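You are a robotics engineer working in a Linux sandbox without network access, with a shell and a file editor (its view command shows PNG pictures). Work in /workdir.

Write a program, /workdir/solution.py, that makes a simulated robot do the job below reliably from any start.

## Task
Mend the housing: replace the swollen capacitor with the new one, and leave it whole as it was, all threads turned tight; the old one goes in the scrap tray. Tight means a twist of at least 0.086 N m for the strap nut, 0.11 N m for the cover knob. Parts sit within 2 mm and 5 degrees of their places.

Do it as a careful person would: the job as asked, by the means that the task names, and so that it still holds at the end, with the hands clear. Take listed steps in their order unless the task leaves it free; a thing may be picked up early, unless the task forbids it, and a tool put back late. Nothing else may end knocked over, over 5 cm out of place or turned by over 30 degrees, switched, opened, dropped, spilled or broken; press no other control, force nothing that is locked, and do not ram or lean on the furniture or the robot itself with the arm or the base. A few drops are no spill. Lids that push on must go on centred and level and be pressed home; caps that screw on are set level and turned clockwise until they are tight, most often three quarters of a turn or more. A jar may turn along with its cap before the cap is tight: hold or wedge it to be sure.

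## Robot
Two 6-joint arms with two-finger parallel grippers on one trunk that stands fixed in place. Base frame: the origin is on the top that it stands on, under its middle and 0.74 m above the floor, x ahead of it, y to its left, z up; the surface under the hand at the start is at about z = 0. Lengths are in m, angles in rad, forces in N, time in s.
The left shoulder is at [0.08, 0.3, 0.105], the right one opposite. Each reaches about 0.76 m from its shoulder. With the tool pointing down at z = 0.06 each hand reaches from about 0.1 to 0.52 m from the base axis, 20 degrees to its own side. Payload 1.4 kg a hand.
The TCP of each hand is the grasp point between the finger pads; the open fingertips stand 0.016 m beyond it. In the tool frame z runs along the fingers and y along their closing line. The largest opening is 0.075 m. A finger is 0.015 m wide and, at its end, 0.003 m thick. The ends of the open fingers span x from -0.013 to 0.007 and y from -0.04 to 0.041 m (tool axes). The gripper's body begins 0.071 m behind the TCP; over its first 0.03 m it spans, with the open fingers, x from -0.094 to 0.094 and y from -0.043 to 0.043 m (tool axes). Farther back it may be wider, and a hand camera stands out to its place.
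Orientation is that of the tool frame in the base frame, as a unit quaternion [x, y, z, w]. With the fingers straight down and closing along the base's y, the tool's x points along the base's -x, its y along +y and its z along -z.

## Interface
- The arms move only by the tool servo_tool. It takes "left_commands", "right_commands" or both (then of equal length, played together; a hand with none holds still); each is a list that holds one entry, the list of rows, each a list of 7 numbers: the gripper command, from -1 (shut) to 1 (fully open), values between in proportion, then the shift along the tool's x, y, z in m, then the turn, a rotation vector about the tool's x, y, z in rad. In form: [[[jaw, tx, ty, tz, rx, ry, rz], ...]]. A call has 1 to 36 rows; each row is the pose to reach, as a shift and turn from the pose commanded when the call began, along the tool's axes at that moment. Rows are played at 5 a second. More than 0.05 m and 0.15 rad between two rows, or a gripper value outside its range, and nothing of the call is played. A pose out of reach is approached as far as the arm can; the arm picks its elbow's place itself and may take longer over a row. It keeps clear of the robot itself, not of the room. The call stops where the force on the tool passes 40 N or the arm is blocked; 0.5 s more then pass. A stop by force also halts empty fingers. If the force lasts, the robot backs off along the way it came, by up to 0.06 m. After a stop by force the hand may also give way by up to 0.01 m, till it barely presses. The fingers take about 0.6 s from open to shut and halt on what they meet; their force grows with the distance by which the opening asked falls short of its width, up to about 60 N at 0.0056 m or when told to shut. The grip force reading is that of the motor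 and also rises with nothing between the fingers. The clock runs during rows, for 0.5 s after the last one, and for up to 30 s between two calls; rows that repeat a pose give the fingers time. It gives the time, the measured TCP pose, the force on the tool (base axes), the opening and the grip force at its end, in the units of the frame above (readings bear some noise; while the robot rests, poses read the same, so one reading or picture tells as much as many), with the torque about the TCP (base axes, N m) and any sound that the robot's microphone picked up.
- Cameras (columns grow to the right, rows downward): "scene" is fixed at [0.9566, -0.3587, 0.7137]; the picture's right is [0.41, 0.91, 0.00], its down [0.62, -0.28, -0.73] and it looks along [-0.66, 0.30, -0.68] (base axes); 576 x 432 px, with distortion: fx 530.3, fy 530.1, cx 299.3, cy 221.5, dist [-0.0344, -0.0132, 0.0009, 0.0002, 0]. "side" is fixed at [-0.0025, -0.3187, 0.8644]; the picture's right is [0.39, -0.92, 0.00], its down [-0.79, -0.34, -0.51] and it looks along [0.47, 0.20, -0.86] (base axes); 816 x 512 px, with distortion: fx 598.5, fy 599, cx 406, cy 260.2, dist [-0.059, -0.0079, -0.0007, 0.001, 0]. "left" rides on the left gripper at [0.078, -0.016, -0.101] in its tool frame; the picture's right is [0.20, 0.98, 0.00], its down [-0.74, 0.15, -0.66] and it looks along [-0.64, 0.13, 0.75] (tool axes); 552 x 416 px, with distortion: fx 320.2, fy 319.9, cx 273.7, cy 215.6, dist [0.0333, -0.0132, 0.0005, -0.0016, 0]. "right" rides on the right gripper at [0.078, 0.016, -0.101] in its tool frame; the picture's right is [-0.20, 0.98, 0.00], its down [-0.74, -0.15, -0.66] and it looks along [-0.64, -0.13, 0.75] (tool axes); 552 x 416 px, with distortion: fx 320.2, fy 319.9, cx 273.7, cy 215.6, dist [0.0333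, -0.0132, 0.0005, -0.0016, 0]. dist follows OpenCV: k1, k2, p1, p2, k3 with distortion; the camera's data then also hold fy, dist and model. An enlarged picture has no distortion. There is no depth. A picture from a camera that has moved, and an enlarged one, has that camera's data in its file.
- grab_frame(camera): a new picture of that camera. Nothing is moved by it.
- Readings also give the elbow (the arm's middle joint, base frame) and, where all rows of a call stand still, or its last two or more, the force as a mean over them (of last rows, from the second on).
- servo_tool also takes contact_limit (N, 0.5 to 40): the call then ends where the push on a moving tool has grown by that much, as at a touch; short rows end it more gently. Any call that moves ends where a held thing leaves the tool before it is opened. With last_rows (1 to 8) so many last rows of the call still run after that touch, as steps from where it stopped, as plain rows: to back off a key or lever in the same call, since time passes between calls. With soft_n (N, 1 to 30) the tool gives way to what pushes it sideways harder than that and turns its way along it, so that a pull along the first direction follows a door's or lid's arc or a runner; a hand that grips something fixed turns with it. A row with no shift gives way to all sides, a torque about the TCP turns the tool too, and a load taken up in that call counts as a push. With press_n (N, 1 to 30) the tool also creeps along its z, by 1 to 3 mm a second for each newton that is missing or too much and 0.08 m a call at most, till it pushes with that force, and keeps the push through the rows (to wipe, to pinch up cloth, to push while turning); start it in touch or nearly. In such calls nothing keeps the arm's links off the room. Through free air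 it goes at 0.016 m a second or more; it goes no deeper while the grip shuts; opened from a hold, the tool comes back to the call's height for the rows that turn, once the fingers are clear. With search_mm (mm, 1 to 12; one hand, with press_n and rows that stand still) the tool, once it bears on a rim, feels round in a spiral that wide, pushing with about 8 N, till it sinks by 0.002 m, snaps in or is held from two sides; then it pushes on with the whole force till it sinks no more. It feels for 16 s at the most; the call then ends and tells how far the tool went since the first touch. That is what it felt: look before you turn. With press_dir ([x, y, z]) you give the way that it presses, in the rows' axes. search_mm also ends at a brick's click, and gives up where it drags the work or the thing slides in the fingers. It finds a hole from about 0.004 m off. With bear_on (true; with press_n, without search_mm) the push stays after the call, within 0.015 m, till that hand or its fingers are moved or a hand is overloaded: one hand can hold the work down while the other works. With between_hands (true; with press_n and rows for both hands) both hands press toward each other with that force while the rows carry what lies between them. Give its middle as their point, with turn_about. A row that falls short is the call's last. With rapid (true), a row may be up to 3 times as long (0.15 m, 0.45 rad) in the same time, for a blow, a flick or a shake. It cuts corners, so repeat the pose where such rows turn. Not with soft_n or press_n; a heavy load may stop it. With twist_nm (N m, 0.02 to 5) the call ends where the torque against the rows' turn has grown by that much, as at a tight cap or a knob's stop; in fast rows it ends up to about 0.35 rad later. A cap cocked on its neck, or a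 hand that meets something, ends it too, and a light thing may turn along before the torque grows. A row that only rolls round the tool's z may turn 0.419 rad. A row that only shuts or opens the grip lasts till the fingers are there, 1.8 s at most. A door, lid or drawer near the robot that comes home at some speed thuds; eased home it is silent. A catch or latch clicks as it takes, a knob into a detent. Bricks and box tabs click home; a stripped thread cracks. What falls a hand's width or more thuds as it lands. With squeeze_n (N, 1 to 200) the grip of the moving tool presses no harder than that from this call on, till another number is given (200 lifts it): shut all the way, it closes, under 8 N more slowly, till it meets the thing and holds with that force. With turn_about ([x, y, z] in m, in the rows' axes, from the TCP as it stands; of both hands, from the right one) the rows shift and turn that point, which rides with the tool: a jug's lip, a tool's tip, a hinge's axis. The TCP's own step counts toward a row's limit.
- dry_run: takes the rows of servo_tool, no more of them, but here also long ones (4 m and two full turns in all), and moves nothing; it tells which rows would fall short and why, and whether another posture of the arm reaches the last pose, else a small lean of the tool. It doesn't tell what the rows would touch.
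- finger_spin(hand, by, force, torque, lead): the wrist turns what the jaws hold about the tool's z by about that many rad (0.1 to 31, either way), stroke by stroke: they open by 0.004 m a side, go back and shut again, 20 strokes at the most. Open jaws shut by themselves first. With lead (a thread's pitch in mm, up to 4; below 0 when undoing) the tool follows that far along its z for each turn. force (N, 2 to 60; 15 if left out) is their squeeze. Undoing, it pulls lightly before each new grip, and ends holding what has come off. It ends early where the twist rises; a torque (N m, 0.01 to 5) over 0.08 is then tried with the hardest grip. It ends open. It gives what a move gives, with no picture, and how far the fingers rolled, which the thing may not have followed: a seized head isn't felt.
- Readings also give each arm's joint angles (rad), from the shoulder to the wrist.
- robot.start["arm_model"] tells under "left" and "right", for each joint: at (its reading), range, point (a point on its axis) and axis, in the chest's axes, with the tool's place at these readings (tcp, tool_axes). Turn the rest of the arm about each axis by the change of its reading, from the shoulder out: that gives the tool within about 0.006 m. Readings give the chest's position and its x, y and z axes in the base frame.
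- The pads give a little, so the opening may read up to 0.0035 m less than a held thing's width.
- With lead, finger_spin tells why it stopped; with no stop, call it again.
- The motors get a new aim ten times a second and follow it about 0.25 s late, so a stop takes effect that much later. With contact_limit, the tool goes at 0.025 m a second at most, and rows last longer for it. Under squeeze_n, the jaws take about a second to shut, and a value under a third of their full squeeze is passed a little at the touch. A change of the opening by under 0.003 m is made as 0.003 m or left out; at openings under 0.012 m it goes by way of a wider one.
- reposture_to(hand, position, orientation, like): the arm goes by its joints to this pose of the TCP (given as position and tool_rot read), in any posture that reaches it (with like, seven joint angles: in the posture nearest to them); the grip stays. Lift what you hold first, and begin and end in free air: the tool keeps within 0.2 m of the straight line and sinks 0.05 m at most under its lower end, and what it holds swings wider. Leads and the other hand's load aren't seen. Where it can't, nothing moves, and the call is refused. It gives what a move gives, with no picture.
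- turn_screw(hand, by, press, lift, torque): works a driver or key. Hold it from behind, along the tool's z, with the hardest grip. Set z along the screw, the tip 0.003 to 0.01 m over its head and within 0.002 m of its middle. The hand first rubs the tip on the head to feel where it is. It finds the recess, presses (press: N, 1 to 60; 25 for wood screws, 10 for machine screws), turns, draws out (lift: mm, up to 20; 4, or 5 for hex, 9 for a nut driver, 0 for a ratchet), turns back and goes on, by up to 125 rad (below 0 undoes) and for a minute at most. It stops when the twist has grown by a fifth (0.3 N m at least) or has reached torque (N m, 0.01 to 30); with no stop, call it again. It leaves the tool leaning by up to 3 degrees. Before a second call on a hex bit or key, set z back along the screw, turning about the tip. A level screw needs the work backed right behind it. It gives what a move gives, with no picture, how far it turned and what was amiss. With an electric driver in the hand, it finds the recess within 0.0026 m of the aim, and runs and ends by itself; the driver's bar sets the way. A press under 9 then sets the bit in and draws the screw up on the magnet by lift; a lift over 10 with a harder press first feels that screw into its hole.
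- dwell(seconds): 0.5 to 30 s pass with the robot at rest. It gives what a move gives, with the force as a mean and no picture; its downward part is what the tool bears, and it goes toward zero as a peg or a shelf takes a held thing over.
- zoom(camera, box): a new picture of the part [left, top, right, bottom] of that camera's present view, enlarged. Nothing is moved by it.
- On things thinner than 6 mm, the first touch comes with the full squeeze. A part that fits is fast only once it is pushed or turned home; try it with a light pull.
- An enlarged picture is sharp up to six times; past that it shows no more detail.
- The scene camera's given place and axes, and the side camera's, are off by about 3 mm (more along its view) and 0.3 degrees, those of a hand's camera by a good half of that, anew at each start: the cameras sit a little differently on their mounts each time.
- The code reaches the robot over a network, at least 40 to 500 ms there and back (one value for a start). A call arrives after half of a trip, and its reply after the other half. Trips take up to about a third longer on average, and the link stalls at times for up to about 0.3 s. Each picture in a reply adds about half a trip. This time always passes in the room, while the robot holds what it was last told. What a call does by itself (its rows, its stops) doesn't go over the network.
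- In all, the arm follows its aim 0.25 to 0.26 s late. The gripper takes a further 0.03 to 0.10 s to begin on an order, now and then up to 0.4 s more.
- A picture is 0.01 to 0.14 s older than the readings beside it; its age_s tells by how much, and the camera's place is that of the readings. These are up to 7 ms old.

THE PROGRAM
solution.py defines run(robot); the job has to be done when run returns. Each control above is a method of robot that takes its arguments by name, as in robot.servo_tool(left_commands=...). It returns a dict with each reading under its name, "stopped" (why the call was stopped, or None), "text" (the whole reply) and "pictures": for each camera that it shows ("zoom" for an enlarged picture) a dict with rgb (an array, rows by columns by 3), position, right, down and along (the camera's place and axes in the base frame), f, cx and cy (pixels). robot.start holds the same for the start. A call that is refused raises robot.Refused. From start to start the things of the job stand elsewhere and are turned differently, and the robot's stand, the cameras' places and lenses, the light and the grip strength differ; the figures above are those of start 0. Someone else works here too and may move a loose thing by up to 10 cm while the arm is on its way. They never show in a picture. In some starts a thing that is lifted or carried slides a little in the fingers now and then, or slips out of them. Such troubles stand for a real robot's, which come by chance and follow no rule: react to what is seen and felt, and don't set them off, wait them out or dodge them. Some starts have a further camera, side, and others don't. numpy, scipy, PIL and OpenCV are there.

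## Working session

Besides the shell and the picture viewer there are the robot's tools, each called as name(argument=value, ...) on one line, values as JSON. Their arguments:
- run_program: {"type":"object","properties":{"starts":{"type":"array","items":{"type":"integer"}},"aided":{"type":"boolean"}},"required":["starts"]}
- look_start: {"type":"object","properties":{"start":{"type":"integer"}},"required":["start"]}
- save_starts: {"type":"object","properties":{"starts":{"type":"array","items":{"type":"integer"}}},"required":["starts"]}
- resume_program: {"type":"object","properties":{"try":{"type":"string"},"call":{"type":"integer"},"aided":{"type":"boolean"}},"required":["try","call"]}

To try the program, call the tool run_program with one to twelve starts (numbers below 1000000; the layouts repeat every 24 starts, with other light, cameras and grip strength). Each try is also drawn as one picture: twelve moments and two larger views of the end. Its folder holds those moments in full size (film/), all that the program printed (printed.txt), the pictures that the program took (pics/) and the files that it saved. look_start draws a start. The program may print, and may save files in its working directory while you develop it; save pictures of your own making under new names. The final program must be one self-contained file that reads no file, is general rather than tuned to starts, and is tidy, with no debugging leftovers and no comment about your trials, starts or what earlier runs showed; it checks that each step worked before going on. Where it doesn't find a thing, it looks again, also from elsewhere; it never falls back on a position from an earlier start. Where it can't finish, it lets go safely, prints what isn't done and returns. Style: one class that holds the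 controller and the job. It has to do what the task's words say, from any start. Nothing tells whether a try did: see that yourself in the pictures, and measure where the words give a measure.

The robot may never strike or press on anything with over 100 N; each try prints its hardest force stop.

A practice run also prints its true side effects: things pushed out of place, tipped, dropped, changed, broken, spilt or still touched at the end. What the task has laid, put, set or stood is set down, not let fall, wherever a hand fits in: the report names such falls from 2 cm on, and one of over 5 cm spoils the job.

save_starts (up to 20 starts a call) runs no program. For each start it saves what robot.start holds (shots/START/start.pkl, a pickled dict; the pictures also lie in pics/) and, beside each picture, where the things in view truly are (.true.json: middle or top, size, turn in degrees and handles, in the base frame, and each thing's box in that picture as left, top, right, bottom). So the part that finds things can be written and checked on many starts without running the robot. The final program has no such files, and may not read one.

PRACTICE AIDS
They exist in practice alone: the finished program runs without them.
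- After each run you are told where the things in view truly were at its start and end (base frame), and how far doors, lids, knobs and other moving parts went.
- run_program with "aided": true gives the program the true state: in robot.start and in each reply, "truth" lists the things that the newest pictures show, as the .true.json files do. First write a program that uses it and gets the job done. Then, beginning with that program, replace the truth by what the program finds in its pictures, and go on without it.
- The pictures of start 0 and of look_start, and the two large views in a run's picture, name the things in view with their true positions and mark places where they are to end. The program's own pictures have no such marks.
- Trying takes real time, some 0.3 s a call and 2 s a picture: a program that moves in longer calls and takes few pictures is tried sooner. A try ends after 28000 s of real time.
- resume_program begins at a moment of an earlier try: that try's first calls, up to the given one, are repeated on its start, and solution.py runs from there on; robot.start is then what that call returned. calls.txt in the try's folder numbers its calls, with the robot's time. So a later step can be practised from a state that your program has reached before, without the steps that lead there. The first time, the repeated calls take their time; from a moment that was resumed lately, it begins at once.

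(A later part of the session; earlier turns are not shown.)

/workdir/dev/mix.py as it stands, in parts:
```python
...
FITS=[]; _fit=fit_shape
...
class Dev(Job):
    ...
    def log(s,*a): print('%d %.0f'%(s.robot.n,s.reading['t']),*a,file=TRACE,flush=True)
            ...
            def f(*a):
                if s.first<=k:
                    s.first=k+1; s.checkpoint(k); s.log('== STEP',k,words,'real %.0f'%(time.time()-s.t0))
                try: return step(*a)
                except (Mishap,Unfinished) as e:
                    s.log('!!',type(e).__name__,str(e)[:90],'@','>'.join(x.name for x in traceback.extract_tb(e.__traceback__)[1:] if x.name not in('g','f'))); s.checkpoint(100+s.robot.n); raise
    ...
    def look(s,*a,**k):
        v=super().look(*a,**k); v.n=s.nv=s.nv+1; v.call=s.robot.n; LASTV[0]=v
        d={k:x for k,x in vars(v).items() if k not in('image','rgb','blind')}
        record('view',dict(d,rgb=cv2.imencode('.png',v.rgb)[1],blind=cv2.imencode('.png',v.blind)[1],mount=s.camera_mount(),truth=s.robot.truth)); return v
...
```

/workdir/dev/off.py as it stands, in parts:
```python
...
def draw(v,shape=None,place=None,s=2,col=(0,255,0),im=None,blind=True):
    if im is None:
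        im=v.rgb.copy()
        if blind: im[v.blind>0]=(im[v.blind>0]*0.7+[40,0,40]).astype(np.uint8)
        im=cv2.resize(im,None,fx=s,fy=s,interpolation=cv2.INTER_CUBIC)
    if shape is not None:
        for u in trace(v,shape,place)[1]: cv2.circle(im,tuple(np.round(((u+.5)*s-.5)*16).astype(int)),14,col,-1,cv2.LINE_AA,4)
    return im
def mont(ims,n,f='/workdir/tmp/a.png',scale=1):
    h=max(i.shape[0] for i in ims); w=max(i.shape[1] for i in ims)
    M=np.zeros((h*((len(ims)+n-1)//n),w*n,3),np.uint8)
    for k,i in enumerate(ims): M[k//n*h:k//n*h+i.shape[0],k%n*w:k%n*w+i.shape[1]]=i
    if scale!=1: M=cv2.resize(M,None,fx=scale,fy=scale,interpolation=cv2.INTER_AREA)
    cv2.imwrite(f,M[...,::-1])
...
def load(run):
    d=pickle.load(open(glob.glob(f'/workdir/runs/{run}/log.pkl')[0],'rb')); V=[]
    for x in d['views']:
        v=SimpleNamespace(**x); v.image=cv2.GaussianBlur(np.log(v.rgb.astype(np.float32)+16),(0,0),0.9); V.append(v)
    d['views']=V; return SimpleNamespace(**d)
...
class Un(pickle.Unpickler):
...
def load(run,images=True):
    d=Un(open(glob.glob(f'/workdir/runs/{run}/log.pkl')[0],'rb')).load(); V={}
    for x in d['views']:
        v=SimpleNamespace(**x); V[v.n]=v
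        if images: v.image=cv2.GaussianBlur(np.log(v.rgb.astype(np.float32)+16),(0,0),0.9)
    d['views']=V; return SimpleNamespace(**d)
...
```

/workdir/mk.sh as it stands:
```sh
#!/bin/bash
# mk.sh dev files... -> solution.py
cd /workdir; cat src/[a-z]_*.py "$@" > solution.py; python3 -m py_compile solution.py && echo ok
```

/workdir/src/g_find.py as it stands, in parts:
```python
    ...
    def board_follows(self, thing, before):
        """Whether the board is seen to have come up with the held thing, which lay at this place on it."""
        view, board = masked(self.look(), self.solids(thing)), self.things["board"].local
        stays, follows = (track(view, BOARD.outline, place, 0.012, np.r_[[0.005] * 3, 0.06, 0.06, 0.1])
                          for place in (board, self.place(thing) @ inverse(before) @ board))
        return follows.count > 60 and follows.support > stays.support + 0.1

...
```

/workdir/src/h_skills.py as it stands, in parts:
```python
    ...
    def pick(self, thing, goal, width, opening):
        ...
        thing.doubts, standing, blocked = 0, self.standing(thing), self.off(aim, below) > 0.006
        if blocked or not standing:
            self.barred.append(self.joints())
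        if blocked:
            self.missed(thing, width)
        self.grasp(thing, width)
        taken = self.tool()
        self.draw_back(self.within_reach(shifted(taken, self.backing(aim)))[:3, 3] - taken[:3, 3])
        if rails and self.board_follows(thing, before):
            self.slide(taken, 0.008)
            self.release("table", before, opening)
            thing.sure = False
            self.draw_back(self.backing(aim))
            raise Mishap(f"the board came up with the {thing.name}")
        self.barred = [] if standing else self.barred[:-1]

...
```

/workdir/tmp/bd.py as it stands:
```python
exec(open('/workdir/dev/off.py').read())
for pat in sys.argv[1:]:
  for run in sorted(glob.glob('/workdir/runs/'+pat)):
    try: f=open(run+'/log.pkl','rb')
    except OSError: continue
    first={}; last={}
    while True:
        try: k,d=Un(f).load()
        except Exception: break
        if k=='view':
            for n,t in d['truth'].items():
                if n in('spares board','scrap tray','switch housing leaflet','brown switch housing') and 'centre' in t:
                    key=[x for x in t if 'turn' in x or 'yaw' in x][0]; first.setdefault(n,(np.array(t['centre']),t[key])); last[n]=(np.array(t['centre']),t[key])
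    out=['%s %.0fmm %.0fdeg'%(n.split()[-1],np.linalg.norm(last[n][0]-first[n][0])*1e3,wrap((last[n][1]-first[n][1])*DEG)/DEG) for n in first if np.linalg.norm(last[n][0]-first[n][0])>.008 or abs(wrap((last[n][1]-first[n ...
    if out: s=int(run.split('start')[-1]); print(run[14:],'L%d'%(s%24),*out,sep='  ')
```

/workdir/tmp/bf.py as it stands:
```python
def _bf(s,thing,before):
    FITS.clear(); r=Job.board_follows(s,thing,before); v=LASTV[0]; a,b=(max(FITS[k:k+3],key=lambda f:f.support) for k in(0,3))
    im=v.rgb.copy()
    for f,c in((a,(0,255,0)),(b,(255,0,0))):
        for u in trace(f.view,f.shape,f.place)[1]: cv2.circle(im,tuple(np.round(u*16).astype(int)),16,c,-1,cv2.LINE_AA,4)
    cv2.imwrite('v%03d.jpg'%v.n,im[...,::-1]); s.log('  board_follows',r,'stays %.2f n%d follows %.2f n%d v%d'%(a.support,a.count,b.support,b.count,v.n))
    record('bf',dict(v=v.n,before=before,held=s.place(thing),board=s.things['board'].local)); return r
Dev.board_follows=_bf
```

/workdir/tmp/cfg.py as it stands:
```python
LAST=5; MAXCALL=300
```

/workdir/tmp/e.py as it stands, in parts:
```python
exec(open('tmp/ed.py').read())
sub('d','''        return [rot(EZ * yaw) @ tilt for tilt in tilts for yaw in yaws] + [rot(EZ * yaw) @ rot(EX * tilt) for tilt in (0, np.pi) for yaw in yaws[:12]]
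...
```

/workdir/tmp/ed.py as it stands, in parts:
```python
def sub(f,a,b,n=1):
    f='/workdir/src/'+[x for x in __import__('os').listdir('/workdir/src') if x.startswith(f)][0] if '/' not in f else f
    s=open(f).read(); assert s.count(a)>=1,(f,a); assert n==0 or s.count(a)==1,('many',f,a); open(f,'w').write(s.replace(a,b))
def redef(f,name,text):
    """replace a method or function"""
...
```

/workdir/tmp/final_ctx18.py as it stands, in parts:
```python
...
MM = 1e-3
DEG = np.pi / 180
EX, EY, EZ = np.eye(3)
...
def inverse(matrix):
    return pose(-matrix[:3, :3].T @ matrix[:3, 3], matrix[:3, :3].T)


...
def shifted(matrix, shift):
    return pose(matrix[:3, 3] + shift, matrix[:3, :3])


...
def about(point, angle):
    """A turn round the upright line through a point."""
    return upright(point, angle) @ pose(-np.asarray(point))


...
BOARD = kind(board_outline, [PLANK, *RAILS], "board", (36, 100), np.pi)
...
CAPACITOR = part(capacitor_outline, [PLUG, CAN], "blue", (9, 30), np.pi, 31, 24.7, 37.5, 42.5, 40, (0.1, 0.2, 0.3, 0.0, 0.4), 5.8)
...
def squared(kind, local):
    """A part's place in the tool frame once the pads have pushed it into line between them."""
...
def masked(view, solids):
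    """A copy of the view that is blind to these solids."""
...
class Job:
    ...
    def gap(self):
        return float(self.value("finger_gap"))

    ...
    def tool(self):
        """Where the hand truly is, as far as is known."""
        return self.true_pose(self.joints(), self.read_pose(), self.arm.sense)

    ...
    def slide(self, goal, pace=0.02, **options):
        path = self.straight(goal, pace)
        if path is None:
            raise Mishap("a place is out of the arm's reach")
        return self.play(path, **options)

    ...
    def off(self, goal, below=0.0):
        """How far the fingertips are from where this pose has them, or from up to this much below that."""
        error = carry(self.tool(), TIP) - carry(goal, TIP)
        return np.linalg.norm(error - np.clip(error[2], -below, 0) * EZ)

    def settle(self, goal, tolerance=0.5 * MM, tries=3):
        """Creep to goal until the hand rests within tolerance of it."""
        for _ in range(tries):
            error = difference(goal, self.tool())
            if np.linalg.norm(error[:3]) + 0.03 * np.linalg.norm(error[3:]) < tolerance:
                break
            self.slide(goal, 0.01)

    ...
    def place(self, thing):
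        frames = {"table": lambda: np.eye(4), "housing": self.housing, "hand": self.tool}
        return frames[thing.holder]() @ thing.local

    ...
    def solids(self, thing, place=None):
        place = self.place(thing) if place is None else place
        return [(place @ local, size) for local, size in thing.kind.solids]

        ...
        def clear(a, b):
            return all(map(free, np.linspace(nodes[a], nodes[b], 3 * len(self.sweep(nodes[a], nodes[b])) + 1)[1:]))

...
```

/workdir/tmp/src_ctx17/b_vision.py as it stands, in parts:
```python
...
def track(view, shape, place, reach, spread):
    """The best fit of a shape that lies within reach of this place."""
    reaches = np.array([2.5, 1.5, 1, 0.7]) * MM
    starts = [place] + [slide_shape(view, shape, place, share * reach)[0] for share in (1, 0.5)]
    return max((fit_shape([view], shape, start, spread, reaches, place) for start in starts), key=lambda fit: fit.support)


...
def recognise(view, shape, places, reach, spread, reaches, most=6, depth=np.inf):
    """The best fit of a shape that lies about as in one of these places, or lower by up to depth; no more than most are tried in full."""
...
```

run_program(starts=[16,64,88,136,184,208,232,256], aided=true)

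```text
start 16: the program ran to its end; ended at 116 s after 81 calls; force stops 0; side effects: none; picture: runs/076_start16/film.png
truly, at the start (base frame, m): brown switch housing middle [0.376, -0.137, 0.049], turned -17.0 degrees; housing cover middle [0.376, -0.137, 0.052], turned -17.0 degrees; new capacitor middle [0.67, -0.077, 0.021], turned 40.0 degrees; cover knob middle [0.376, -0.137, 0.097], turned -17.0 degrees; scrap top [0.13, -0.075, 0.004], turned -9.0 degrees; switch housing leaflet middle [0.406, 0.135, 0.133], turned 8.0 degrees; scrap tray middle [0.13, -0.075, 0.015], turned -9.0 degrees; spares board middle [0.692, -0.102, 0.01], turned 36.0 degrees
truly, at the end (base frame, m): brown switch housing middle [0.376, -0.137, 0.049], turned -17.0 degrees; housing cover middle [0.376, -0.137, 0.052], turned -17.0 degrees; new capacitor middle [0.415, -0.231, 0.019], turned -168.0 degrees; cover knob middle [0.376, -0.137, 0.097], turned -17.0 degrees; scrap top [0.13, -0.075, 0.004], turned -9.0 degrees; switch housing leaflet middle [0.406, 0.135, 0.133], turned 8.0 degrees; spares board middle [0.692, -0.102, 0.01], turned 36.0 degrees; scrap tray middle [0.13, -0.075, 0.015], turned -9.0 degrees
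The capacitor is replaced and the housing is closed and tight.

start 64: the program ran to its end; ended at 133 s after 74 calls; force stops 0; side effects: none; picture: runs/076_start64/film.png
truly, at the start (base frame, m): brown switch housing middle [0.376, -0.137, 0.049], turned -17.0 degrees; housing cover middle [0.376, -0.137, 0.052], turned -17.0 degrees; new capacitor middle [0.67, -0.077, 0.021], turned 40.0 degrees; cover knob middle [0.376, -0.137, 0.097], turned -17.0 degrees; scrap top [0.13, -0.075, 0.004], turned -9.0 degrees; switch housing leaflet middle [0.406, 0.135, 0.133], turned 8.0 degrees; scrap tray middle [0.13, -0.075, 0.015], turned -9.0 degrees; spares board middle [0.692, -0.102, 0.01], turned 36.0 degrees
truly, at the end (base frame, m): brown switch housing middle [0.376, -0.137, 0.049], turned -17.0 degrees; housing cover middle [0.376, -0.137, 0.052], turned -17.0 degrees; new capacitor middle [0.414, -0.23, 0.019], turned -168.0 degrees; cover knob middle [0.376, -0.137, 0.097], turned -17.0 degrees; scrap top [0.13, -0.075, 0.004], turned -9.0 degrees; switch housing leaflet middle [0.406, 0.135, 0.133], turned 8.0 degrees; spares board middle [0.692, -0.102, 0.01], turned 36.0 degrees; scrap tray middle [0.13, -0.075, 0.015], turned -9.0 degrees
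The capacitor is replaced and the housing is closed and tight.

start 88: the program ran to its end; ended at 108 s after 71 calls; force stops 0; side effects: none; picture: runs/076_start88/film.png
truly, at the start (base frame, m): brown switch housing middle [0.376, -0.137, 0.049], turned -17.0 degrees; housing cover middle [0.376, -0.137, 0.052], turned -17.0 degrees; new capacitor middle [0.67, -0.077, 0.021], turned 40.0 degrees; cover knob middle [0.376, -0.137, 0.097], turned -17.0 degrees; scrap top [0.13, -0.075, 0.004], turned -9.0 degrees; switch housing leaflet middle [0.406, 0.135, 0.133], turned 8.0 degrees; scrap tray middle [0.13, -0.075, 0.015], turned -9.0 degrees; spares board middle [0.692, -0.102, 0.01], turned 36.0 degrees
truly, at the end (base frame, m): brown switch housing middle [0.376, -0.137, 0.049], turned -17.0 degrees; housing cover middle [0.376, -0.137, 0.052], turned -17.0 degrees; new capacitor middle [0.413, -0.234, 0.019], turned -168.0 degrees; cover knob middle [0.376, -0.137, 0.097], turned -17.0 degrees; scrap top [0.13, -0.075, 0.004], turned -9.0 degrees; switch housing leaflet middle [0.406, 0.135, 0.133], turned 8.0 degrees; spares board middle [0.692, -0.102, 0.01], turned 36.0 degrees; scrap tray middle [0.13, -0.075, 0.015], turned -9.0 degrees
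The capacitor is replaced and the housing is closed and tight.

start 136: the program ran to its end; ended at 128 s after 81 calls; force stops 0; side effects: none; picture: runs/076_start136/film.png
truly, at the start (base frame, m): brown switch housing middle [0.376, -0.137, 0.049], turned -17.0 degrees; housing cover middle [0.376, -0.137, 0.052], turned -17.0 degrees; new capacitor middle [0.67, -0.077, 0.021], turned 40.0 degrees; cover knob middle [0.376, -0.137, 0.097], turned -17.0 degrees; scrap top [0.13, -0.075, 0.004], turned -9.0 degrees; switch housing leaflet middle [0.406, 0.135, 0.133], turned 8.0 degrees; scrap tray middle [0.13, -0.075, 0.015], turned -9.0 degrees; spares board middle [0.692, -0.102, 0.01], turned 36.0 degrees
truly, at the end (base frame, m): brown switch housing middle [0.376, -0.137, 0.049], turned -17.0 degrees; housing cover middle [0.376, -0.137, 0.052], turned -17.0 degrees; new capacitor middle [0.416, -0.235, 0.019], turned -166.0 degrees; cover knob middle [0.376, -0.137, 0.097], turned -17.0 degrees; scrap top [0.13, -0.075, 0.004], turned -9.0 degrees; switch housing leaflet middle [0.406, 0.135, 0.133], turned 8.0 degrees; spares board middle [0.692, -0.102, 0.01], turned 36.0 degrees; scrap tray middle [0.13, -0.075, 0.015], turned -9.0 degrees
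The capacitor is replaced and the housing is closed and tight.

start 184: the program ran to its end; ended at 108 s after 64 calls; force stops 0; side effects: none; picture: runs/076_start184/film.png
truly, at the start (base frame, m): brown switch housing middle [0.376, -0.137, 0.049], turned -17.0 degrees; housing cover middle [0.376, -0.137, 0.052], turned -17.0 degrees; new capacitor middle [0.67, -0.077, 0.021], turned 40.0 degrees; cover knob middle [0.376, -0.137, 0.097], turned -17.0 degrees; scrap top [0.13, -0.075, 0.004], turned -9.0 degrees; switch housing leaflet middle [0.406, 0.135, 0.133], turned 8.0 degrees; scrap tray middle [0.13, -0.075, 0.015], turned -9.0 degrees; spares board middle [0.692, -0.102, 0.01], turned 36.0 degrees
truly, at the end (base frame, m): brown switch housing middle [0.376, -0.137, 0.049], turned -17.0 degrees; housing cover middle [0.376, -0.137, 0.052], turned -17.0 degrees; new capacitor middle [0.226, -0.117, 0.019], turned -161.0 degrees; cover knob middle [0.376, -0.137, 0.097], turned -17.0 degrees; scrap top [0.13, -0.075, 0.004], turned -9.0 degrees; scrap tray middle [0.13, -0.075, 0.015], turned -9.0 degrees; switch housing leaflet middle [0.406, 0.135, 0.133], turned 8.0 degrees
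The capacitor is replaced and the housing is closed and tight.

start 208: the program ran to its end; ended at 115 s after 67 calls; force stops 0; side effects: none; picture: runs/076_start208/film.png
truly, at the start (base frame, m): brown switch housing middle [0.376, -0.137, 0.049], turned -17.0 degrees; housing cover middle [0.376, -0.137, 0.052], turned -17.0 degrees; new capacitor middle [0.67, -0.077, 0.021], turned 40.0 degrees; cover knob middle [0.376, -0.137, 0.097], turned -17.0 degrees; scrap top [0.13, -0.075, 0.004], turned -9.0 degrees; switch housing leaflet middle [0.406, 0.135, 0.133], turned 8.0 degrees; scrap tray middle [0.13, -0.075, 0.015], turned -9.0 degrees; spares board middle [0.692, -0.102, 0.01], turned 36.0 degrees
truly, at the end (base frame, m): brown switch housing middle [0.376, -0.137, 0.049], turned -17.0 degrees; housing cover middle [0.376, -0.137, 0.052], turned -17.0 degrees; new capacitor middle [0.417, -0.234, 0.019], turned -169.0 degrees; cover knob middle [0.376, -0.137, 0.097], turned -17.0 degrees; scrap top [0.13, -0.075, 0.004], turned -9.0 degrees; switch housing leaflet middle [0.406, 0.135, 0.133], turned 8.0 degrees; spares board middle [0.693, -0.103, 0.01], turned 36.0 degrees; scrap tray middle [0.13, -0.075, 0.015], turned -9.0 degrees
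The capacitor is replaced and the housing is closed and tight.

start 232: the program ran to its end; ended at 127 s after 73 calls; force stops 0; side effects: none; picture: runs/076_start232/film.png
truly, at the start (base frame, m): brown switch housing middle [0.376, -0.137, 0.049], turned -17.0 degrees; housing cover middle [0.376, -0.137, 0.052], turned -17.0 degrees; new capacitor middle [0.67, -0.077, 0.021], turned 40.0 degrees; cover knob middle [0.376, -0.137, 0.097], turned -17.0 degrees; scrap top [0.13, -0.075, 0.004], turned -9.0 degrees; switch housing leaflet middle [0.406, 0.135, 0.133], turned 8.0 degrees; scrap tray middle [0.13, -0.075, 0.015], turned -9.0 degrees; spares board middle [0.692, -0.102, 0.01], turned 36.0 degrees
truly, at the end (base frame, m): brown switch housing middle [0.376, -0.137, 0.049], turned -17.0 degrees; housing cover middle [0.376, -0.137, 0.052], turned -17.0 degrees; new capacitor middle [0.419, -0.236, 0.019], turned -169.0 degrees; cover knob middle [0.376, -0.137, 0.097], turned -17.0 degrees; scrap top [0.13, -0.075, 0.004], turned -9.0 degrees; switch housing leaflet middle [0.406, 0.135, 0.133], turned 8.0 degrees; spares board middle [0.692, -0.102, 0.01], turned 36.0 degrees; scrap tray middle [0.13, -0.075, 0.015], turned -9.0 degrees
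The capacitor is replaced and the housing is closed and tight.

start 256: the program ran to its end; ended at 110 s after 79 calls; force stops 0; side effects: none; picture: runs/076_start256/film.png
truly, at the start (base frame, m): brown switch housing middle [0.376, -0.137, 0.049], turned -17.0 degrees; housing cover middle [0.376, -0.137, 0.052], turned -17.0 degrees; new capacitor middle [0.67, -0.077, 0.021], turned 40.0 degrees; cover knob middle [0.376, -0.137, 0.097], turned -17.0 degrees; scrap top [0.13, -0.075, 0.004], turned -9.0 degrees; switch housing leaflet middle [0.406, 0.135, 0.133], turned 8.0 degrees; scrap tray middle [0.13, -0.075, 0.015], turned -9.0 degrees; spares board middle [0.692, -0.102, 0.01], turned 36.0 degrees
truly, at the end (base frame, m): brown switch housing middle [0.376, -0.137, 0.049], turned -17.0 degrees; housing cover middle [0.376, -0.137, 0.052], turned -17.0 degrees; new capacitor middle [0.416, -0.237, 0.019], turned -170.0 degrees; cover knob middle [0.376, -0.137, 0.097], turned -17.0 degrees; scrap top [0.13, -0.075, 0.004], turned -9.0 degrees; switch housing leaflet middle [0.406, 0.135, 0.133], turned 8.0 degrees; spares board middle [0.692, -0.102, 0.01], turned 36.0 degrees; scrap tray middle [0.13, -0.075, 0.015], turned -9.0 degrees
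The capacitor is replaced and the housing is closed and tight.
```

```bash
cd /workdir && for d in runs/076_start*; do echo "-- ${d#runs/}"; grep -E "grasp|gap|board_f|!!" $d/trace.txt | head -4 | cut -c1-150; done; python3 tmp/bd.py '076_*'
```

```text
-- 076_start136
43 67  grasp new capacitor lean 53 r 643 elbow 0.58 tip [ 0.5  3.8 26.8] [ 86.6   0.5 -50.1]
45 70    gap 46.7/37.5
49 75   board_follows False stays 0.79 n241 follows 0.30 n132 v10
70 110  grasp new capacitor lean 51 r 413 elbow 1.82 tip [ 0.9  2.1 21.9] [-99.9   3.8   0.1]
-- 076_start16
44 59  grasp new capacitor lean 53 r 644 elbow 0.55 tip [ 0.8  4.  26.6] [ 86.6  -0.1 -50. ]
46 62    gap 46.6/37.5
49 64   board_follows False stays 0.79 n259 follows 0.26 n135 v10
70 100  grasp new capacitor lean 51 r 416 elbow 1.80 tip [-1.4  0.1 22.2] [-100.     2.7    0.5]
-- 076_start184
29 52  grasp new capacitor lean 53 r 642 elbow 1.10 tip [ 2.4  5.9 19.7] [ 39.4   0.2 -91.9]
30 54    gap 37.7/37.0
32 56   board_follows False stays 0.76 n267 follows 0.27 n235 v10
53 91  grasp new capacitor lean 51 r 278 elbow 2.60 tip [ 1.   1.1 22.1] [-100.    -0.1   -0.1]
-- 076_start208
32 57  grasp new capacitor lean 53 r 638 elbow 1.11 tip [ 1.   6.3 19.7] [ 39.3   0.2 -91.9]
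33 59    gap 36.5/37.0
35 61   board_follows False stays 0.73 n265 follows 0.29 n226 v10
55 97  grasp new capacitor lean 51 r 272 elbow 2.65 tip [-0.4  0.6 22.1] [-100.     1.7   -0.2]
-- 076_start232
35 63  grasp new capacitor lean 56 r 641 elbow 0.69 tip [-0.1  2.9 26.2] [ 86.7  -1.2 -49.8]
37 66    gap 46.7/37.5
41 71   board_follows False stays 0.82 n267 follows 0.31 n159 v10
62 108  grasp new capacitor lean 51 r 407 elbow 1.85 tip [-0.1  1.  22.6] [-100.     1.     0.1]
-- 076_start256
44 60  grasp new capacitor lean 46 r 643 elbow 0.74 tip [ 3.1 11.3 19.5] [ 27.5   0.5 -96.1]
46 63    gap 28.8/37.0
49 66   board_follows False stays 0.61 n209 follows 0.17 n153 v10
67 91  grasp new capacitor lean 49 r 301 elbow 2.69 tip [-0.2  1.4 22.6] [-100.     0.5    0.1]
-- 076_start64
38 68  grasp new capacitor lean 56 r 643 elbow 0.74 tip [ 1.9  7.4 27.3] [ 86.5   0.3 -50.2]
40 71    gap 46.5/37.5
43 75   board_follows False stays 0.76 n255 follows 0.24 n128 v10
63 114  grasp new capacitor lean 51 r 418 elbow 1.80 tip [-0.3  1.5 22.3] [-100.     2.4   -0.3]
-- 076_start88
36 54  grasp new capacitor lean 53 r 642 elbow 0.56 tip [-0.3  0.9 28.1] [ 86.6  -1.2 -50.1]
38 57    gap 46.7/37.5
41 60   board_follows False stays 0.82 n272 follows 0.26 n131 v10
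60 91  grasp new capacitor lean 51 r 441 elbow 1.75 tip [-0.1  0.5 22.5] [-100.     2.3   -0. ]
```

```bash
cd /workdir && cat > tmp/low.py <<'EOF'
_g=Dev.grasp
def _low(s,t,w):
    if t.name=='new capacitor' and not getattr(s,'lowered',0):
        s.lowered=1; g=shifted(s.tool(),-.007*EZ); s.slide(g); s.settle(g,.002,2)
    _g(s,t,w)
Dev.grasp=_low
EOF
./mk.sh dev/mix.py tmp/bf.py tmp/low.py tmp/cfg.py
```

```text
ok
```

run_program(starts=[184,208,256], aided=true)

```text
start 184: the program ran to its end; ended at 105 s after 65 calls; force stops 0; side effects: none; picture: runs/077_start184/film.png
truly, at the start (base frame, m): brown switch housing middle [0.376, -0.137, 0.049], turned -17.0 degrees; housing cover middle [0.376, -0.137, 0.052], turned -17.0 degrees; new capacitor middle [0.67, -0.077, 0.021], turned 40.0 degrees; cover knob middle [0.376, -0.137, 0.097], turned -17.0 degrees; scrap top [0.13, -0.075, 0.004], turned -9.0 degrees; switch housing leaflet middle [0.406, 0.135, 0.133], turned 8.0 degrees; scrap tray middle [0.13, -0.075, 0.015], turned -9.0 degrees; spares board middle [0.692, -0.102, 0.01], turned 36.0 degrees
truly, at the end (base frame, m): brown switch housing middle [0.376, -0.137, 0.049], turned -17.0 degrees; housing cover middle [0.376, -0.137, 0.052], turned -17.0 degrees; new capacitor middle [0.23, -0.114, 0.019], turned -161.0 degrees; cover knob middle [0.376, -0.137, 0.097], turned -17.0 degrees; scrap top [0.13, -0.075, 0.004], turned -9.0 degrees; scrap tray middle [0.13, -0.075, 0.015], turned -9.0 degrees; switch housing leaflet middle [0.406, 0.135, 0.133], turned 8.0 degrees
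The capacitor is replaced and the housing is closed and tight.

start 208: the program ran to its end; ended at 171 s after 107 calls; force stops 0; side effects: none; picture: runs/077_start208/film.png
truly, at the start (base frame, m): brown switch housing middle [0.376, -0.137, 0.049], turned -17.0 degrees; housing cover middle [0.376, -0.137, 0.052], turned -17.0 degrees; new capacitor middle [0.67, -0.077, 0.021], turned 40.0 degrees; cover knob middle [0.376, -0.137, 0.097], turned -17.0 degrees; scrap top [0.13, -0.075, 0.004], turned -9.0 degrees; switch housing leaflet middle [0.406, 0.135, 0.133], turned 8.0 degrees; scrap tray middle [0.13, -0.075, 0.015], turned -9.0 degrees; spares board middle [0.692, -0.102, 0.01], turned 36.0 degrees
truly, at the end (base frame, m): brown switch housing middle [0.376, -0.137, 0.049], turned -17.0 degrees; housing cover middle [0.376, -0.137, 0.052], turned -17.0 degrees; new capacitor middle [0.415, -0.237, 0.019], turned -169.0 degrees; cover knob middle [0.376, -0.137, 0.097], turned -17.0 degrees; scrap top [0.13, -0.075, 0.004], turned -9.0 degrees; switch housing leaflet middle [0.406, 0.135, 0.133], turned 8.0 degrees; spares board middle [0.691, -0.103, 0.01], turned 17.0 degrees; scrap tray middle [0.13, -0.075, 0.015], turned -9.0 degrees
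Trying again: the board came up with the new capacitor.
The capacitor is replaced and the housing is closed and tight.

start 256: the program ran to its end; ended at 113 s after 75 calls; force stops 0; side effects: none; picture: runs/077_start256/film.png
truly, at the start (base frame, m): brown switch housing middle [0.376, -0.137, 0.049], turned -17.0 degrees; housing cover middle [0.376, -0.137, 0.052], turned -17.0 degrees; new capacitor middle [0.67, -0.077, 0.021], turned 40.0 degrees; cover knob middle [0.376, -0.137, 0.097], turned -17.0 degrees; scrap top [0.13, -0.075, 0.004], turned -9.0 degrees; switch housing leaflet middle [0.406, 0.135, 0.133], turned 8.0 degrees; scrap tray middle [0.13, -0.075, 0.015], turned -9.0 degrees; spares board middle [0.692, -0.102, 0.01], turned 36.0 degrees
truly, at the end (base frame, m): brown switch housing middle [0.376, -0.137, 0.049], turned -17.0 degrees; housing cover middle [0.376, -0.137, 0.052], turned -17.0 degrees; new capacitor middle [0.231, -0.117, 0.019], turned -162.0 degrees; cover knob middle [0.376, -0.137, 0.097], turned -17.0 degrees; scrap top [0.13, -0.075, 0.004], turned -9.0 degrees; scrap tray middle [0.13, -0.075, 0.015], turned -9.0 degrees; switch housing leaflet middle [0.406, 0.135, 0.133], turned 8.0 degrees; spares board middle [0.482, -0.251, 0.01], turned -65.0 degrees
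Trying again: the new capacitor did not come to rest on the table.
The capacitor is replaced and the housing is closed and tight.
```

```bash
cd /workdir && for d in runs/077_start*; do echo "-- ${d#runs/}"; grep -E "grasp|gap|board_f|!!|release" $d/trace.txt | head -12 | cut -c1-150; done; python3 tmp/bd.py '077_*'
```

```text
-- 077_start184
28 48  grasp new capacitor lean 53 r 642 elbow 1.12 tip [ 3.   1.5 20.2] [ 39.3  -0.5 -91.9]
30 51    gap 36.1/37.0
32 53   board_follows False stays 0.69 n279 follows 0.37 n229 v10
38 64  release new capacitor table [270.4 -53.6  11.1] tilt 90
54 86  grasp new capacitor lean 51 r 295 elbow 2.73 tip [ 0.5  1.4 22.4] [-100.     1.     0.1]
55 88    gap 37.3/37.5
61 100  release new capacitor table [ 229.3 -115.4    0. ] tilt 0
-- 077_start208
32 54  grasp new capacitor lean 56 r 637 elbow 1.23 tip [ 1.4 -0.8 19.5] [ 39.2   0.9 -92. ]
33 60    gap 42.1/37.0
35 62   board_follows True stays 0.25 n286 follows 0.47 n175 v10
36 65  release new capacitor table [655.5 -66.8  20.9] tilt 90
40 70 !! Mishap the board came up with the new capacitor @ prepare>stand_up>pick
69 112  grasp new capacitor lean 45 r 632 elbow 0.83 tip [ 2.4  4.9 20.2] [ 14.3   0.5 -99. ]
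71 116    gap 36.2/37.0
74 119   board_follows False stays 0.69 n219 follows 0.20 n196 v15
79 128  release new capacitor table [253.3 -81.2  10.9] tilt 90
95 149  grasp new capacitor lean 51 r 267 elbow 2.67 tip [-0.9 -0.1 22.3] [-100.     1.4    0.4]
96 151    gap 37.3/37.5
103 166  release new capacitor table [ 412.3 -238.3    1.9] tilt 0
-- 077_start256
32 45  grasp new capacitor lean 51 r 641 elbow 1.04 tip [ 1.9 -0.9 19.2] [ 27.6  -0.4 -96.1]
33 50    gap 41.6/37.0
35 52   board_follows False stays 0.40 n212 follows 0.37 n178 v10
42 67 !! Mishap the new capacitor did not come to rest on the table @ prepare>stand_up>set_down
49 79  release new capacitor table [ 522.5 -223.4   21.4] tilt 90
64 96  grasp new capacitor lean 51 r 440 elbow 2.18 tip [-0.2  0.1 23.4] [-100.     1.1   -0.2]
65 98    gap 37.3/37.5
71 110  release new capacitor table [ 232.4 -119.6    0.4] tilt 0
077_start184  L16  board 1mm -8deg
077_start208  L16  board 1mm -19deg
077_start256  L16  board 257mm -101deg
```

```bash
cd /workdir && cat > tmp/bf2.py <<'EOF'
exec(open('/workdir/dev/off.py').read())
def unpack(d):
    v=SimpleNamespace(**d); v.rgb=cv2.imdecode(d['rgb'],1); v.blind=cv2.imdecode(d['blind'],0); v.image=cv2.GaussianBlur(np.log(v.rgb.astype(np.float32)+16),(0,0),0.9); return v
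ims=[]
for run in sorted(glob.glob('/workdir/runs/07[5-9]_start*')+glob.glob('/workdir/runs/08*_start*')):
    try: f=open(run+'/log.pkl','rb')
    except OSError: continue
    V={}
    while True:
        try: k,d=Un(f).load()
        except EOFError: break
        if k=='view': V[d['n']]=d
        if k=='bf':
            v=unpack(V[d['v']]); up=V[d['v']]['truth']['spares board']['centre'][2]>0.018 if 'spares board' in V[d['v']]['truth'] else None
            v=masked(v,[(d['held']@p,s) for p,s in CAPACITOR.solids]); sp=np.r_[[0.005] * 3, 0.06, 0.06, 0.1]
            sq=v.tool@squared(CAPACITOR,inverse(v.tool)@d['held'])
            F=[track(v,BOARD.outline,p,0.012,sp) for p in (d['board'],d['held']@inverse(d['before'])@d['board'],sq@inverse(d['before'])@d['board'])]
            G=recognise(v,BOARD.outline,[about(v.tool[:3,3],a)@d['held']@inverse(d['before'])@d['board'] for a in np.arange(-.55,.56,.11)],0.012,sp,np.array([6,4,2,1.5])*MM)
            H=recognise(v,BOARD.outline,[about(v.tool[:3,3],a)@d['board'] for a in np.arange(-.33,.34,.11)],0.012,sp,np.array([6,4,2,1.5])*MM)
            print(run[14:],d['v'],'UP' if up else up,*['%.2f/%d'%(f.support,f.count) for f in F],'| %.2f z%.0f  %.2f z%.0f'%(H.support,H.place[2,3]*1e3,G.support,G.place[2,3]*1e3))
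            if up: ims.append(draw(v,BOARD.outline,F[2].place,1,(255,0,0),draw(v,BOARD.outline,F[0].place,1)))
if ims: mont(ims,3)
EOF
grep -n "def make_view" -A16 src/b_vision.py; python3 tmp/bf2.py
```

```text
4:def make_view(picture):
5-    """A picture without distortion, with its camera's pose and lens."""
6-    rgb = picture["rgb"]
7-    focal = np.array([picture["f"], picture.get("fy", picture["f"])], float)
8-    centre = np.array([picture["cx"], picture["cy"]], float)
9-    if picture.get("dist") is not None:
10-        lens = np.array([[focal[0], 0, centre[0]], [0, focal[1], centre[1]], [0, 0, 1]])
11-        maps = cv2.initUndistortRectifyMap(lens, np.asarray(picture["dist"], float), None, lens, rgb.shape[1::-1], cv2.CV_32FC1)
12-        rgb = cv2.remap(rgb, *maps, cv2.INTER_LINEAR, borderMode=cv2.BORDER_REPLICATE)
13-    axes = Rotation.from_matrix(np.array([picture["right"], picture["down"], picture["along"]]).T).as_matrix()
14-    image = cv2.GaussianBlur(np.log(rgb.astype(np.float32) + 16), (0, 0), 0.9)
15-    return SimpleNamespace(rgb=rgb, image=image, focal=focal, centre=centre, size=np.array(rgb.shape[1::-1]),
16-                           pose=pose(picture["position"], axes), blind=np.zeros(rgb.shape[:2], np.uint8))
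17-
18-
19-def project(view, points):
20-    local = carry(inverse(view.pose), points)
075_start112 10 False 0.77/286 0.31/121 0.36/131 | 0.79 z-2  0.32 z38
075_start136 10 False 0.78/286 0.31/127 0.27/122 | 0.78 z-1  0.42 z42
075_start16 15 False 0.86/286 0.38/135 0.14/141 | 0.86 z-2  0.43 z34
075_start160 10 False 0.77/286 0.28/126 0.23/131 | 0.79 z-1  0.30 z31
075_start184 10 False 0.57/263 0.26/140 0.25/147 | 0.70 z-1  0.39 z39
075_start208 10 False 0.64/286 0.17/135 0.18/134 | 0.88 z-1  0.38 z33
075_start232 10 False 0.78/286 0.26/143 0.25/189 | 0.79 z-2  0.31 z37
075_start256 10 False 0.80/286 0.30/123 0.18/131 | 0.85 z-1  0.27 z36
075_start40 11 False 0.74/257 0.24/147 0.20/162 | 0.81 z-5  0.33 z36
075_start64 10 False 0.84/277 0.24/133 0.17/135 | 0.85 z-2  0.22 z34
075_start88 10 False 0.78/286 0.34/119 0.20/158 | 0.78 z-1  0.28 z36
076_start136 10 False 0.79/241 0.30/132 0.21/129 | 0.81 z-0  0.44 z46
076_start16 10 False 0.79/259 0.26/135 0.17/157 | 0.82 z-2  0.35 z33
076_start184 10 False 0.76/267 0.27/235 0.29/226 | 0.78 z0  0.36 z37
076_start208 10 False 0.73/265 0.29/226 0.31/222 | 0.81 z-0  0.38 z37
076_start232 10 False 0.82/267 0.31/159 0.26/131 | 0.82 z-1  0.37 z37
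076_start256 10 False 0.61/209 0.17/153 0.22/179 | 0.69 z-2  0.24 z34
076_start64 10 False 0.76/255 0.24/128 0.21/135 | 0.76 z-2  0.23 z31
076_start88 10 False 0.82/272 0.26/131 0.22/156 | 0.83 z-2  0.52 z32
077_start184 10 False 0.69/279 0.37/229 0.40/228 | 0.78 z-0  0.41 z21
077_start208 10 UP 0.25/286 0.47/175 0.53/196 | 0.37 z-1  0.60 z22
077_start208 15 False 0.69/219 0.20/196 0.19/196 | 0.70 z-0  0.34 z36
077_start256 10 UP 0.40/212 0.37/178 0.63/186 | 0.44 z3  0.64 z21
```

View /workdir/tmp/a.png

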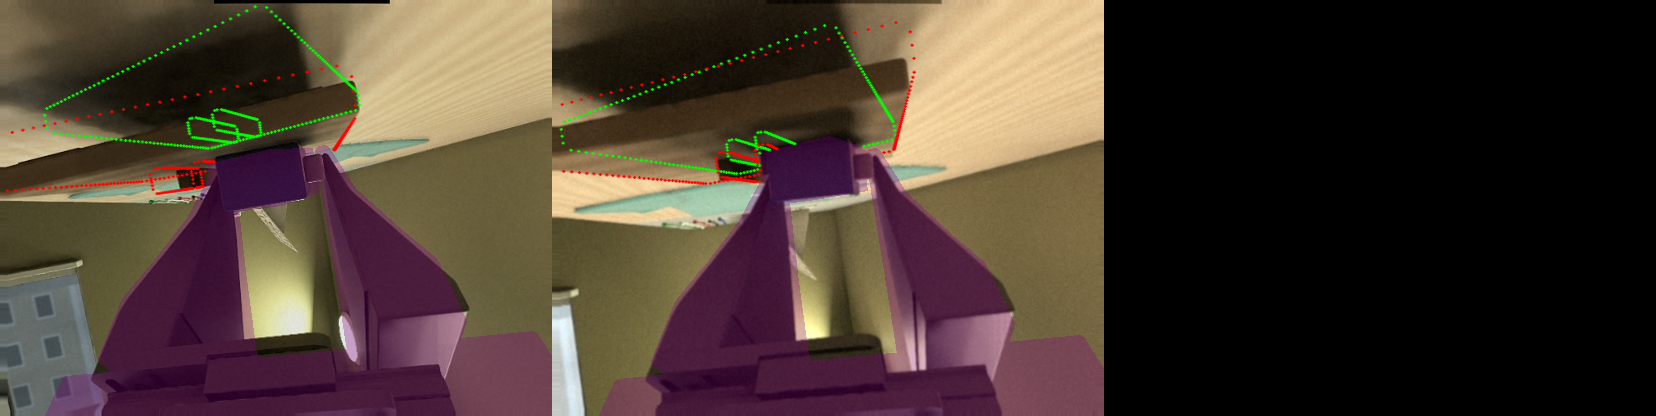

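```bash
cd /workdir && python3 - <<'EOF'
exec(open('tmp/ed.py').read())
redef('g','board_follows','''
    def board_stays(self, thing):
        """Whether the board is seen to lie on the table still, now that this thing has been lifted from it."""
        view, board = masked(self.look(), self.solids(thing)), self.things["board"]
        turns = [about(self.tool()[:3, 3], yaw) @ board.local for yaw in np.arange(-3, 4) * 6 * DEG]
        fit = recognise(view, BOARD.outline, turns, 0.012, np.r_[[0.005] * 3, 0.02, 0.02, 0.1], np.array([6, 4, 2, 1.5]) * MM)
        board.doubts += fit.support < 0.55
        return fit.support >= 0.55 or board.doubts > 3
''')
sub('h','if rails and self.board_follows(thing, before):','if rails and self.gap() > width + 2 * MM and not self.board_stays(thing):')
EOF
cat > tmp/bf.py <<'EOF'
def _bf(s,thing):
    FITS.clear(); r=Job.board_stays(s,thing); v=LASTV[0]; a=max(FITS,key=lambda f:f.support)
    s.log('  board_stays',r,'%.2f n%d v%d'%(a.support,a.count,v.n)); return r
Dev.board_stays=_bf
EOF
sed -n '/    def pick(self/,/    def set_down/p' src/h_skills.py; grep -n "def new_thing" -A5 src/*.py; ./mk.sh dev/mix.py tmp/bf.py tmp/low.py tmp/cfg.py
```

```text
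    def pick(self, thing, goal, width, opening):
        """Pick a thing up from the table, following it with the camera on the way down."""
        self.set_jaw(opening)
        self.travel(shifted(goal, self.backing(goal)))
        for reach in (0.014, 0.006):
            before = self.place(thing)
            if not self.sight(thing, reach) and thing.doubts < 2:
                thing.sure, thing.doubts = False, thing.doubts + 1
                raise Mishap(f"the {thing.name} is not where it was")
            middle, turn = carry(before, thing.kind.middle), difference(self.place(thing), before)[3:]
            if np.linalg.norm(turn * (1, 1, 0.6)) > 0.25:
                raise Mishap(f"the {thing.name} lies otherwise than it seemed")
            goal = shifted(about(middle, turn[2]) @ goal, self.middle(thing) - middle)
            aim = self.within_reach(goal)
            self.settle(shifted(aim, 0.45 * self.backing(aim)), MM, 1 if reach > 0.01 else 2)
        self.slide(aim, 0.008)
        before, rails = self.place(thing), self.solids(self.things["board"])[1:] if self.on_board(thing) else []
        far, railed = self.reach(aim[:3, 3]) > 0.55 and not self.standing(thing), self.between(shifted(aim, -3 * MM * EZ), opening, rails) < 0
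        below, tolerance = (0.0, 0.5 * MM) if not far else (0.0, 2 * MM) if railed else (0.012, 3 * MM)
        for _ in range(4):
            if self.off(aim, below) > tolerance:
                self.settle(shifted(aim, -below / 6 * EZ), 0.7 * MM, 1)
        thing.doubts, standing, blocked = 0, self.standing(thing), self.off(aim, below) > 0.006
        if blocked or not standing:
            self.barred.append(self.joints())
        if blocked:
            self.missed(thing, width)
        self.grasp(thing, width)
        taken = self.tool()
        self.draw_back(self.within_reach(shifted(taken, self.backing(aim)))[:3, 3] - taken[:3, 3])
        if rails and self.gap() > width + 2 * MM and not self.board_stays(thing):
            self.slide(taken, 0.008)
            self.release("table", before, opening)
            thing.sure = False
            self.draw_back(self.backing(aim))
            raise Mishap(f"the board came up with the {thing.name}")
        self.barred = [] if standing else self.barred[:-1]

    def set_down(self, plan, floor=0.0):
src/d_parts.py:149:def new_thing(name, kind, holder="table", local=None, sure=True):
src/d_parts.py-150-    """A thing of the job; local is its place in the frame of its holder: the table, the housing or the hand."""
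src/d_parts.py-151-    return SimpleNamespace(name=name, kind=kind, holder=holder, local=local, sure=sure, raised=0.0, turn=0.0, misses=0, doubts=0,
src/d_parts.py-152-                           fallen=False, shunned=[])
src/d_parts.py-153-
src/d_parts.py-154-
ok
```

run_program(starts=[184,208,256,23,6], aided=true)

```text
start 184: the program ran to its end; ended at 197 s after 132 calls; force stops 0; side effects: none; picture: runs/078_start184/film.png
truly, at the start (base frame, m): brown switch housing middle [0.376, -0.137, 0.049], turned -17.0 degrees; housing cover middle [0.376, -0.137, 0.052], turned -17.0 degrees; new capacitor middle [0.67, -0.077, 0.021], turned 40.0 degrees; cover knob middle [0.376, -0.137, 0.097], turned -17.0 degrees; scrap top [0.13, -0.075, 0.004], turned -9.0 degrees; switch housing leaflet middle [0.406, 0.135, 0.133], turned 8.0 degrees; scrap tray middle [0.13, -0.075, 0.015], turned -9.0 degrees; spares board middle [0.692, -0.102, 0.01], turned 36.0 degrees
truly, at the end (base frame, m): brown switch housing middle [0.376, -0.137, 0.049], turned -17.0 degrees; housing cover middle [0.376, -0.137, 0.052], turned -17.0 degrees; new capacitor middle [0.229, -0.116, 0.019], turned -161.0 degrees; cover knob middle [0.376, -0.137, 0.097], turned -17.0 degrees; scrap top [0.129, -0.074, 0.004], turned -9.0 degrees; scrap tray middle [0.129, -0.074, 0.015], turned -9.0 degrees; switch housing leaflet middle [0.406, 0.135, 0.133], turned 8.0 degrees
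Trying again: the board came up with the new capacitor.
Trying again: the new capacitor slipped out of the fingers.
The capacitor is replaced and the housing is closed and tight.

start 208: the program ran to its end; ended at 293 s after 179 calls; force stops 0; side effects: none; picture: runs/078_start208/film.png
truly, at the start (base frame, m): brown switch housing middle [0.376, -0.137, 0.049], turned -17.0 degrees; housing cover middle [0.376, -0.137, 0.052], turned -17.0 degrees; new capacitor middle [0.67, -0.077, 0.021], turned 40.0 degrees; cover knob middle [0.376, -0.137, 0.097], turned -17.0 degrees; scrap top [0.13, -0.075, 0.004], turned -9.0 degrees; switch housing leaflet middle [0.406, 0.135, 0.133], turned 8.0 degrees; scrap tray middle [0.13, -0.075, 0.015], turned -9.0 degrees; spares board middle [0.692, -0.102, 0.01], turned 36.0 degrees
truly, at the end (base frame, m): brown switch housing middle [0.376, -0.137, 0.049], turned -17.0 degrees; housing cover middle [0.376, -0.137, 0.052], turned -17.0 degrees; new capacitor middle [0.418, -0.237, 0.019], turned -169.0 degrees; cover knob middle [0.376, -0.137, 0.097], turned -17.0 degrees; scrap top [0.13, -0.075, 0.004], turned -9.0 degrees; switch housing leaflet middle [0.406, 0.135, 0.133], turned 8.0 degrees; spares board middle [0.687, -0.103, 0.01], turned 12.0 degrees; scrap tray middle [0.13, -0.075, 0.015], turned -9.0 degrees
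Trying again: the board came up with the new capacitor.
Trying again: the board came up with the new capacitor.
The capacitor is replaced and the housing is closed and tight.

start 256: the program ran to its end; ended at 189 s after 145 calls; force stops 0; side effects: none; picture: runs/078_start256/film.png
truly, at the start (base frame, m): brown switch housing middle [0.376, -0.137, 0.049], turned -17.0 degrees; housing cover middle [0.376, -0.137, 0.052], turned -17.0 degrees; new capacitor middle [0.67, -0.077, 0.021], turned 40.0 degrees; cover knob middle [0.376, -0.137, 0.097], turned -17.0 degrees; scrap top [0.13, -0.075, 0.004], turned -9.0 degrees; switch housing leaflet middle [0.406, 0.135, 0.133], turned 8.0 degrees; scrap tray middle [0.13, -0.075, 0.015], turned -9.0 degrees; spares board middle [0.692, -0.102, 0.01], turned 36.0 degrees
truly, at the end (base frame, m): brown switch housing middle [0.376, -0.137, 0.049], turned -17.0 degrees; housing cover middle [0.376, -0.137, 0.052], turned -17.0 degrees; new capacitor middle [0.232, -0.116, 0.019], turned -163.0 degrees; cover knob middle [0.376, -0.137, 0.097], turned -17.0 degrees; scrap top [0.13, -0.075, 0.004], turned -9.0 degrees; scrap tray middle [0.13, -0.075, 0.015], turned -9.0 degrees; switch housing leaflet middle [0.406, 0.135, 0.133], turned 8.0 degrees
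Trying again: the board came up with the new capacitor.
Trying again: the board came up with the new capacitor.
The capacitor is replaced and the housing is closed and tight.

start 23: the program ran to its end; ended at 127 s after 81 calls; force stops 0; side effects: none; picture: runs/078_start23/film.png
truly, at the start (base frame, m): brown switch housing middle [0.347, -0.234, 0.049], turned -7.0 degrees; housing cover middle [0.347, -0.234, 0.052], turned -7.0 degrees; new capacitor middle [0.709, -0.121, 0.023], turned 47.0 degrees; cover knob middle [0.347, -0.234, 0.097], turned -7.0 degrees; scrap top [0.18, -0.122, 0.004], turned -5.0 degrees; switch housing leaflet middle [0.334, 0.139, 0.133], turned 8.0 degrees; scrap tray middle [0.18, -0.122, 0.015], turned -5.0 degrees; spares board middle [0.676, -0.11, 0.01], turned 26.0 degrees
truly, at the end (base frame, m): brown switch housing middle [0.347, -0.234, 0.049], turned -7.0 degrees; housing cover middle [0.347, -0.234, 0.052], turned -7.0 degrees; new capacitor middle [0.405, -0.15, 0.019], turned 52.0 degrees; cover knob middle [0.347, -0.234, 0.097], turned -7.0 degrees; scrap top [0.18, -0.122, 0.004], turned -5.0 degrees; switch housing leaflet middle [0.334, 0.139, 0.133], turned 8.0 degrees; scrap tray middle [0.18, -0.122, 0.015], turned -5.0 degrees; spares board middle [0.668, -0.113, 0.01], turned 28.0 degrees; motor cover board middle [0.14, 0.07, -0.198], turned 0.0 degrees
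The capacitor is replaced and the housing is closed and tight.

start 6: the program ran to its end; ended at 141 s after 94 calls; force stops 0; side effects: none; picture: runs/078_start6/film.png
truly, at the start (base frame, m): brown switch housing middle [0.379, -0.174, 0.049], turned 37.0 degrees; housing cover middle [0.379, -0.174, 0.052], turned 37.0 degrees; new capacitor middle [0.732, -0.055, 0.023], turned 148.0 degrees; cover knob middle [0.379, -0.174, 0.097], turned 37.0 degrees; scrap top [0.143, -0.122, 0.004], turned -20.0 degrees; switch housing leaflet middle [0.373, 0.124, 0.133], turned 9.0 degrees; scrap tray middle [0.143, -0.122, 0.015], turned -20.0 degrees; spares board middle [0.706, -0.083, 0.01], turned 22.0 degrees
truly, at the end (base frame, m): brown switch housing middle [0.379, -0.174, 0.049], turned 37.0 degrees; housing cover middle [0.379, -0.174, 0.052], turned 37.0 degrees; new capacitor middle [0.427, -0.269, 0.019], turned -174.0 degrees; cover knob middle [0.379, -0.174, 0.097], turned 37.0 degrees; scrap top [0.143, -0.122, 0.004], turned -20.0 degrees; switch housing leaflet middle [0.373, 0.124, 0.133], turned 9.0 degrees; spares board middle [0.672, -0.095, 0.01], turned 24.0 degrees; scrap tray middle [0.143, -0.122, 0.015], turned -20.0 degrees
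The capacitor is replaced and the housing is closed and tight.
```

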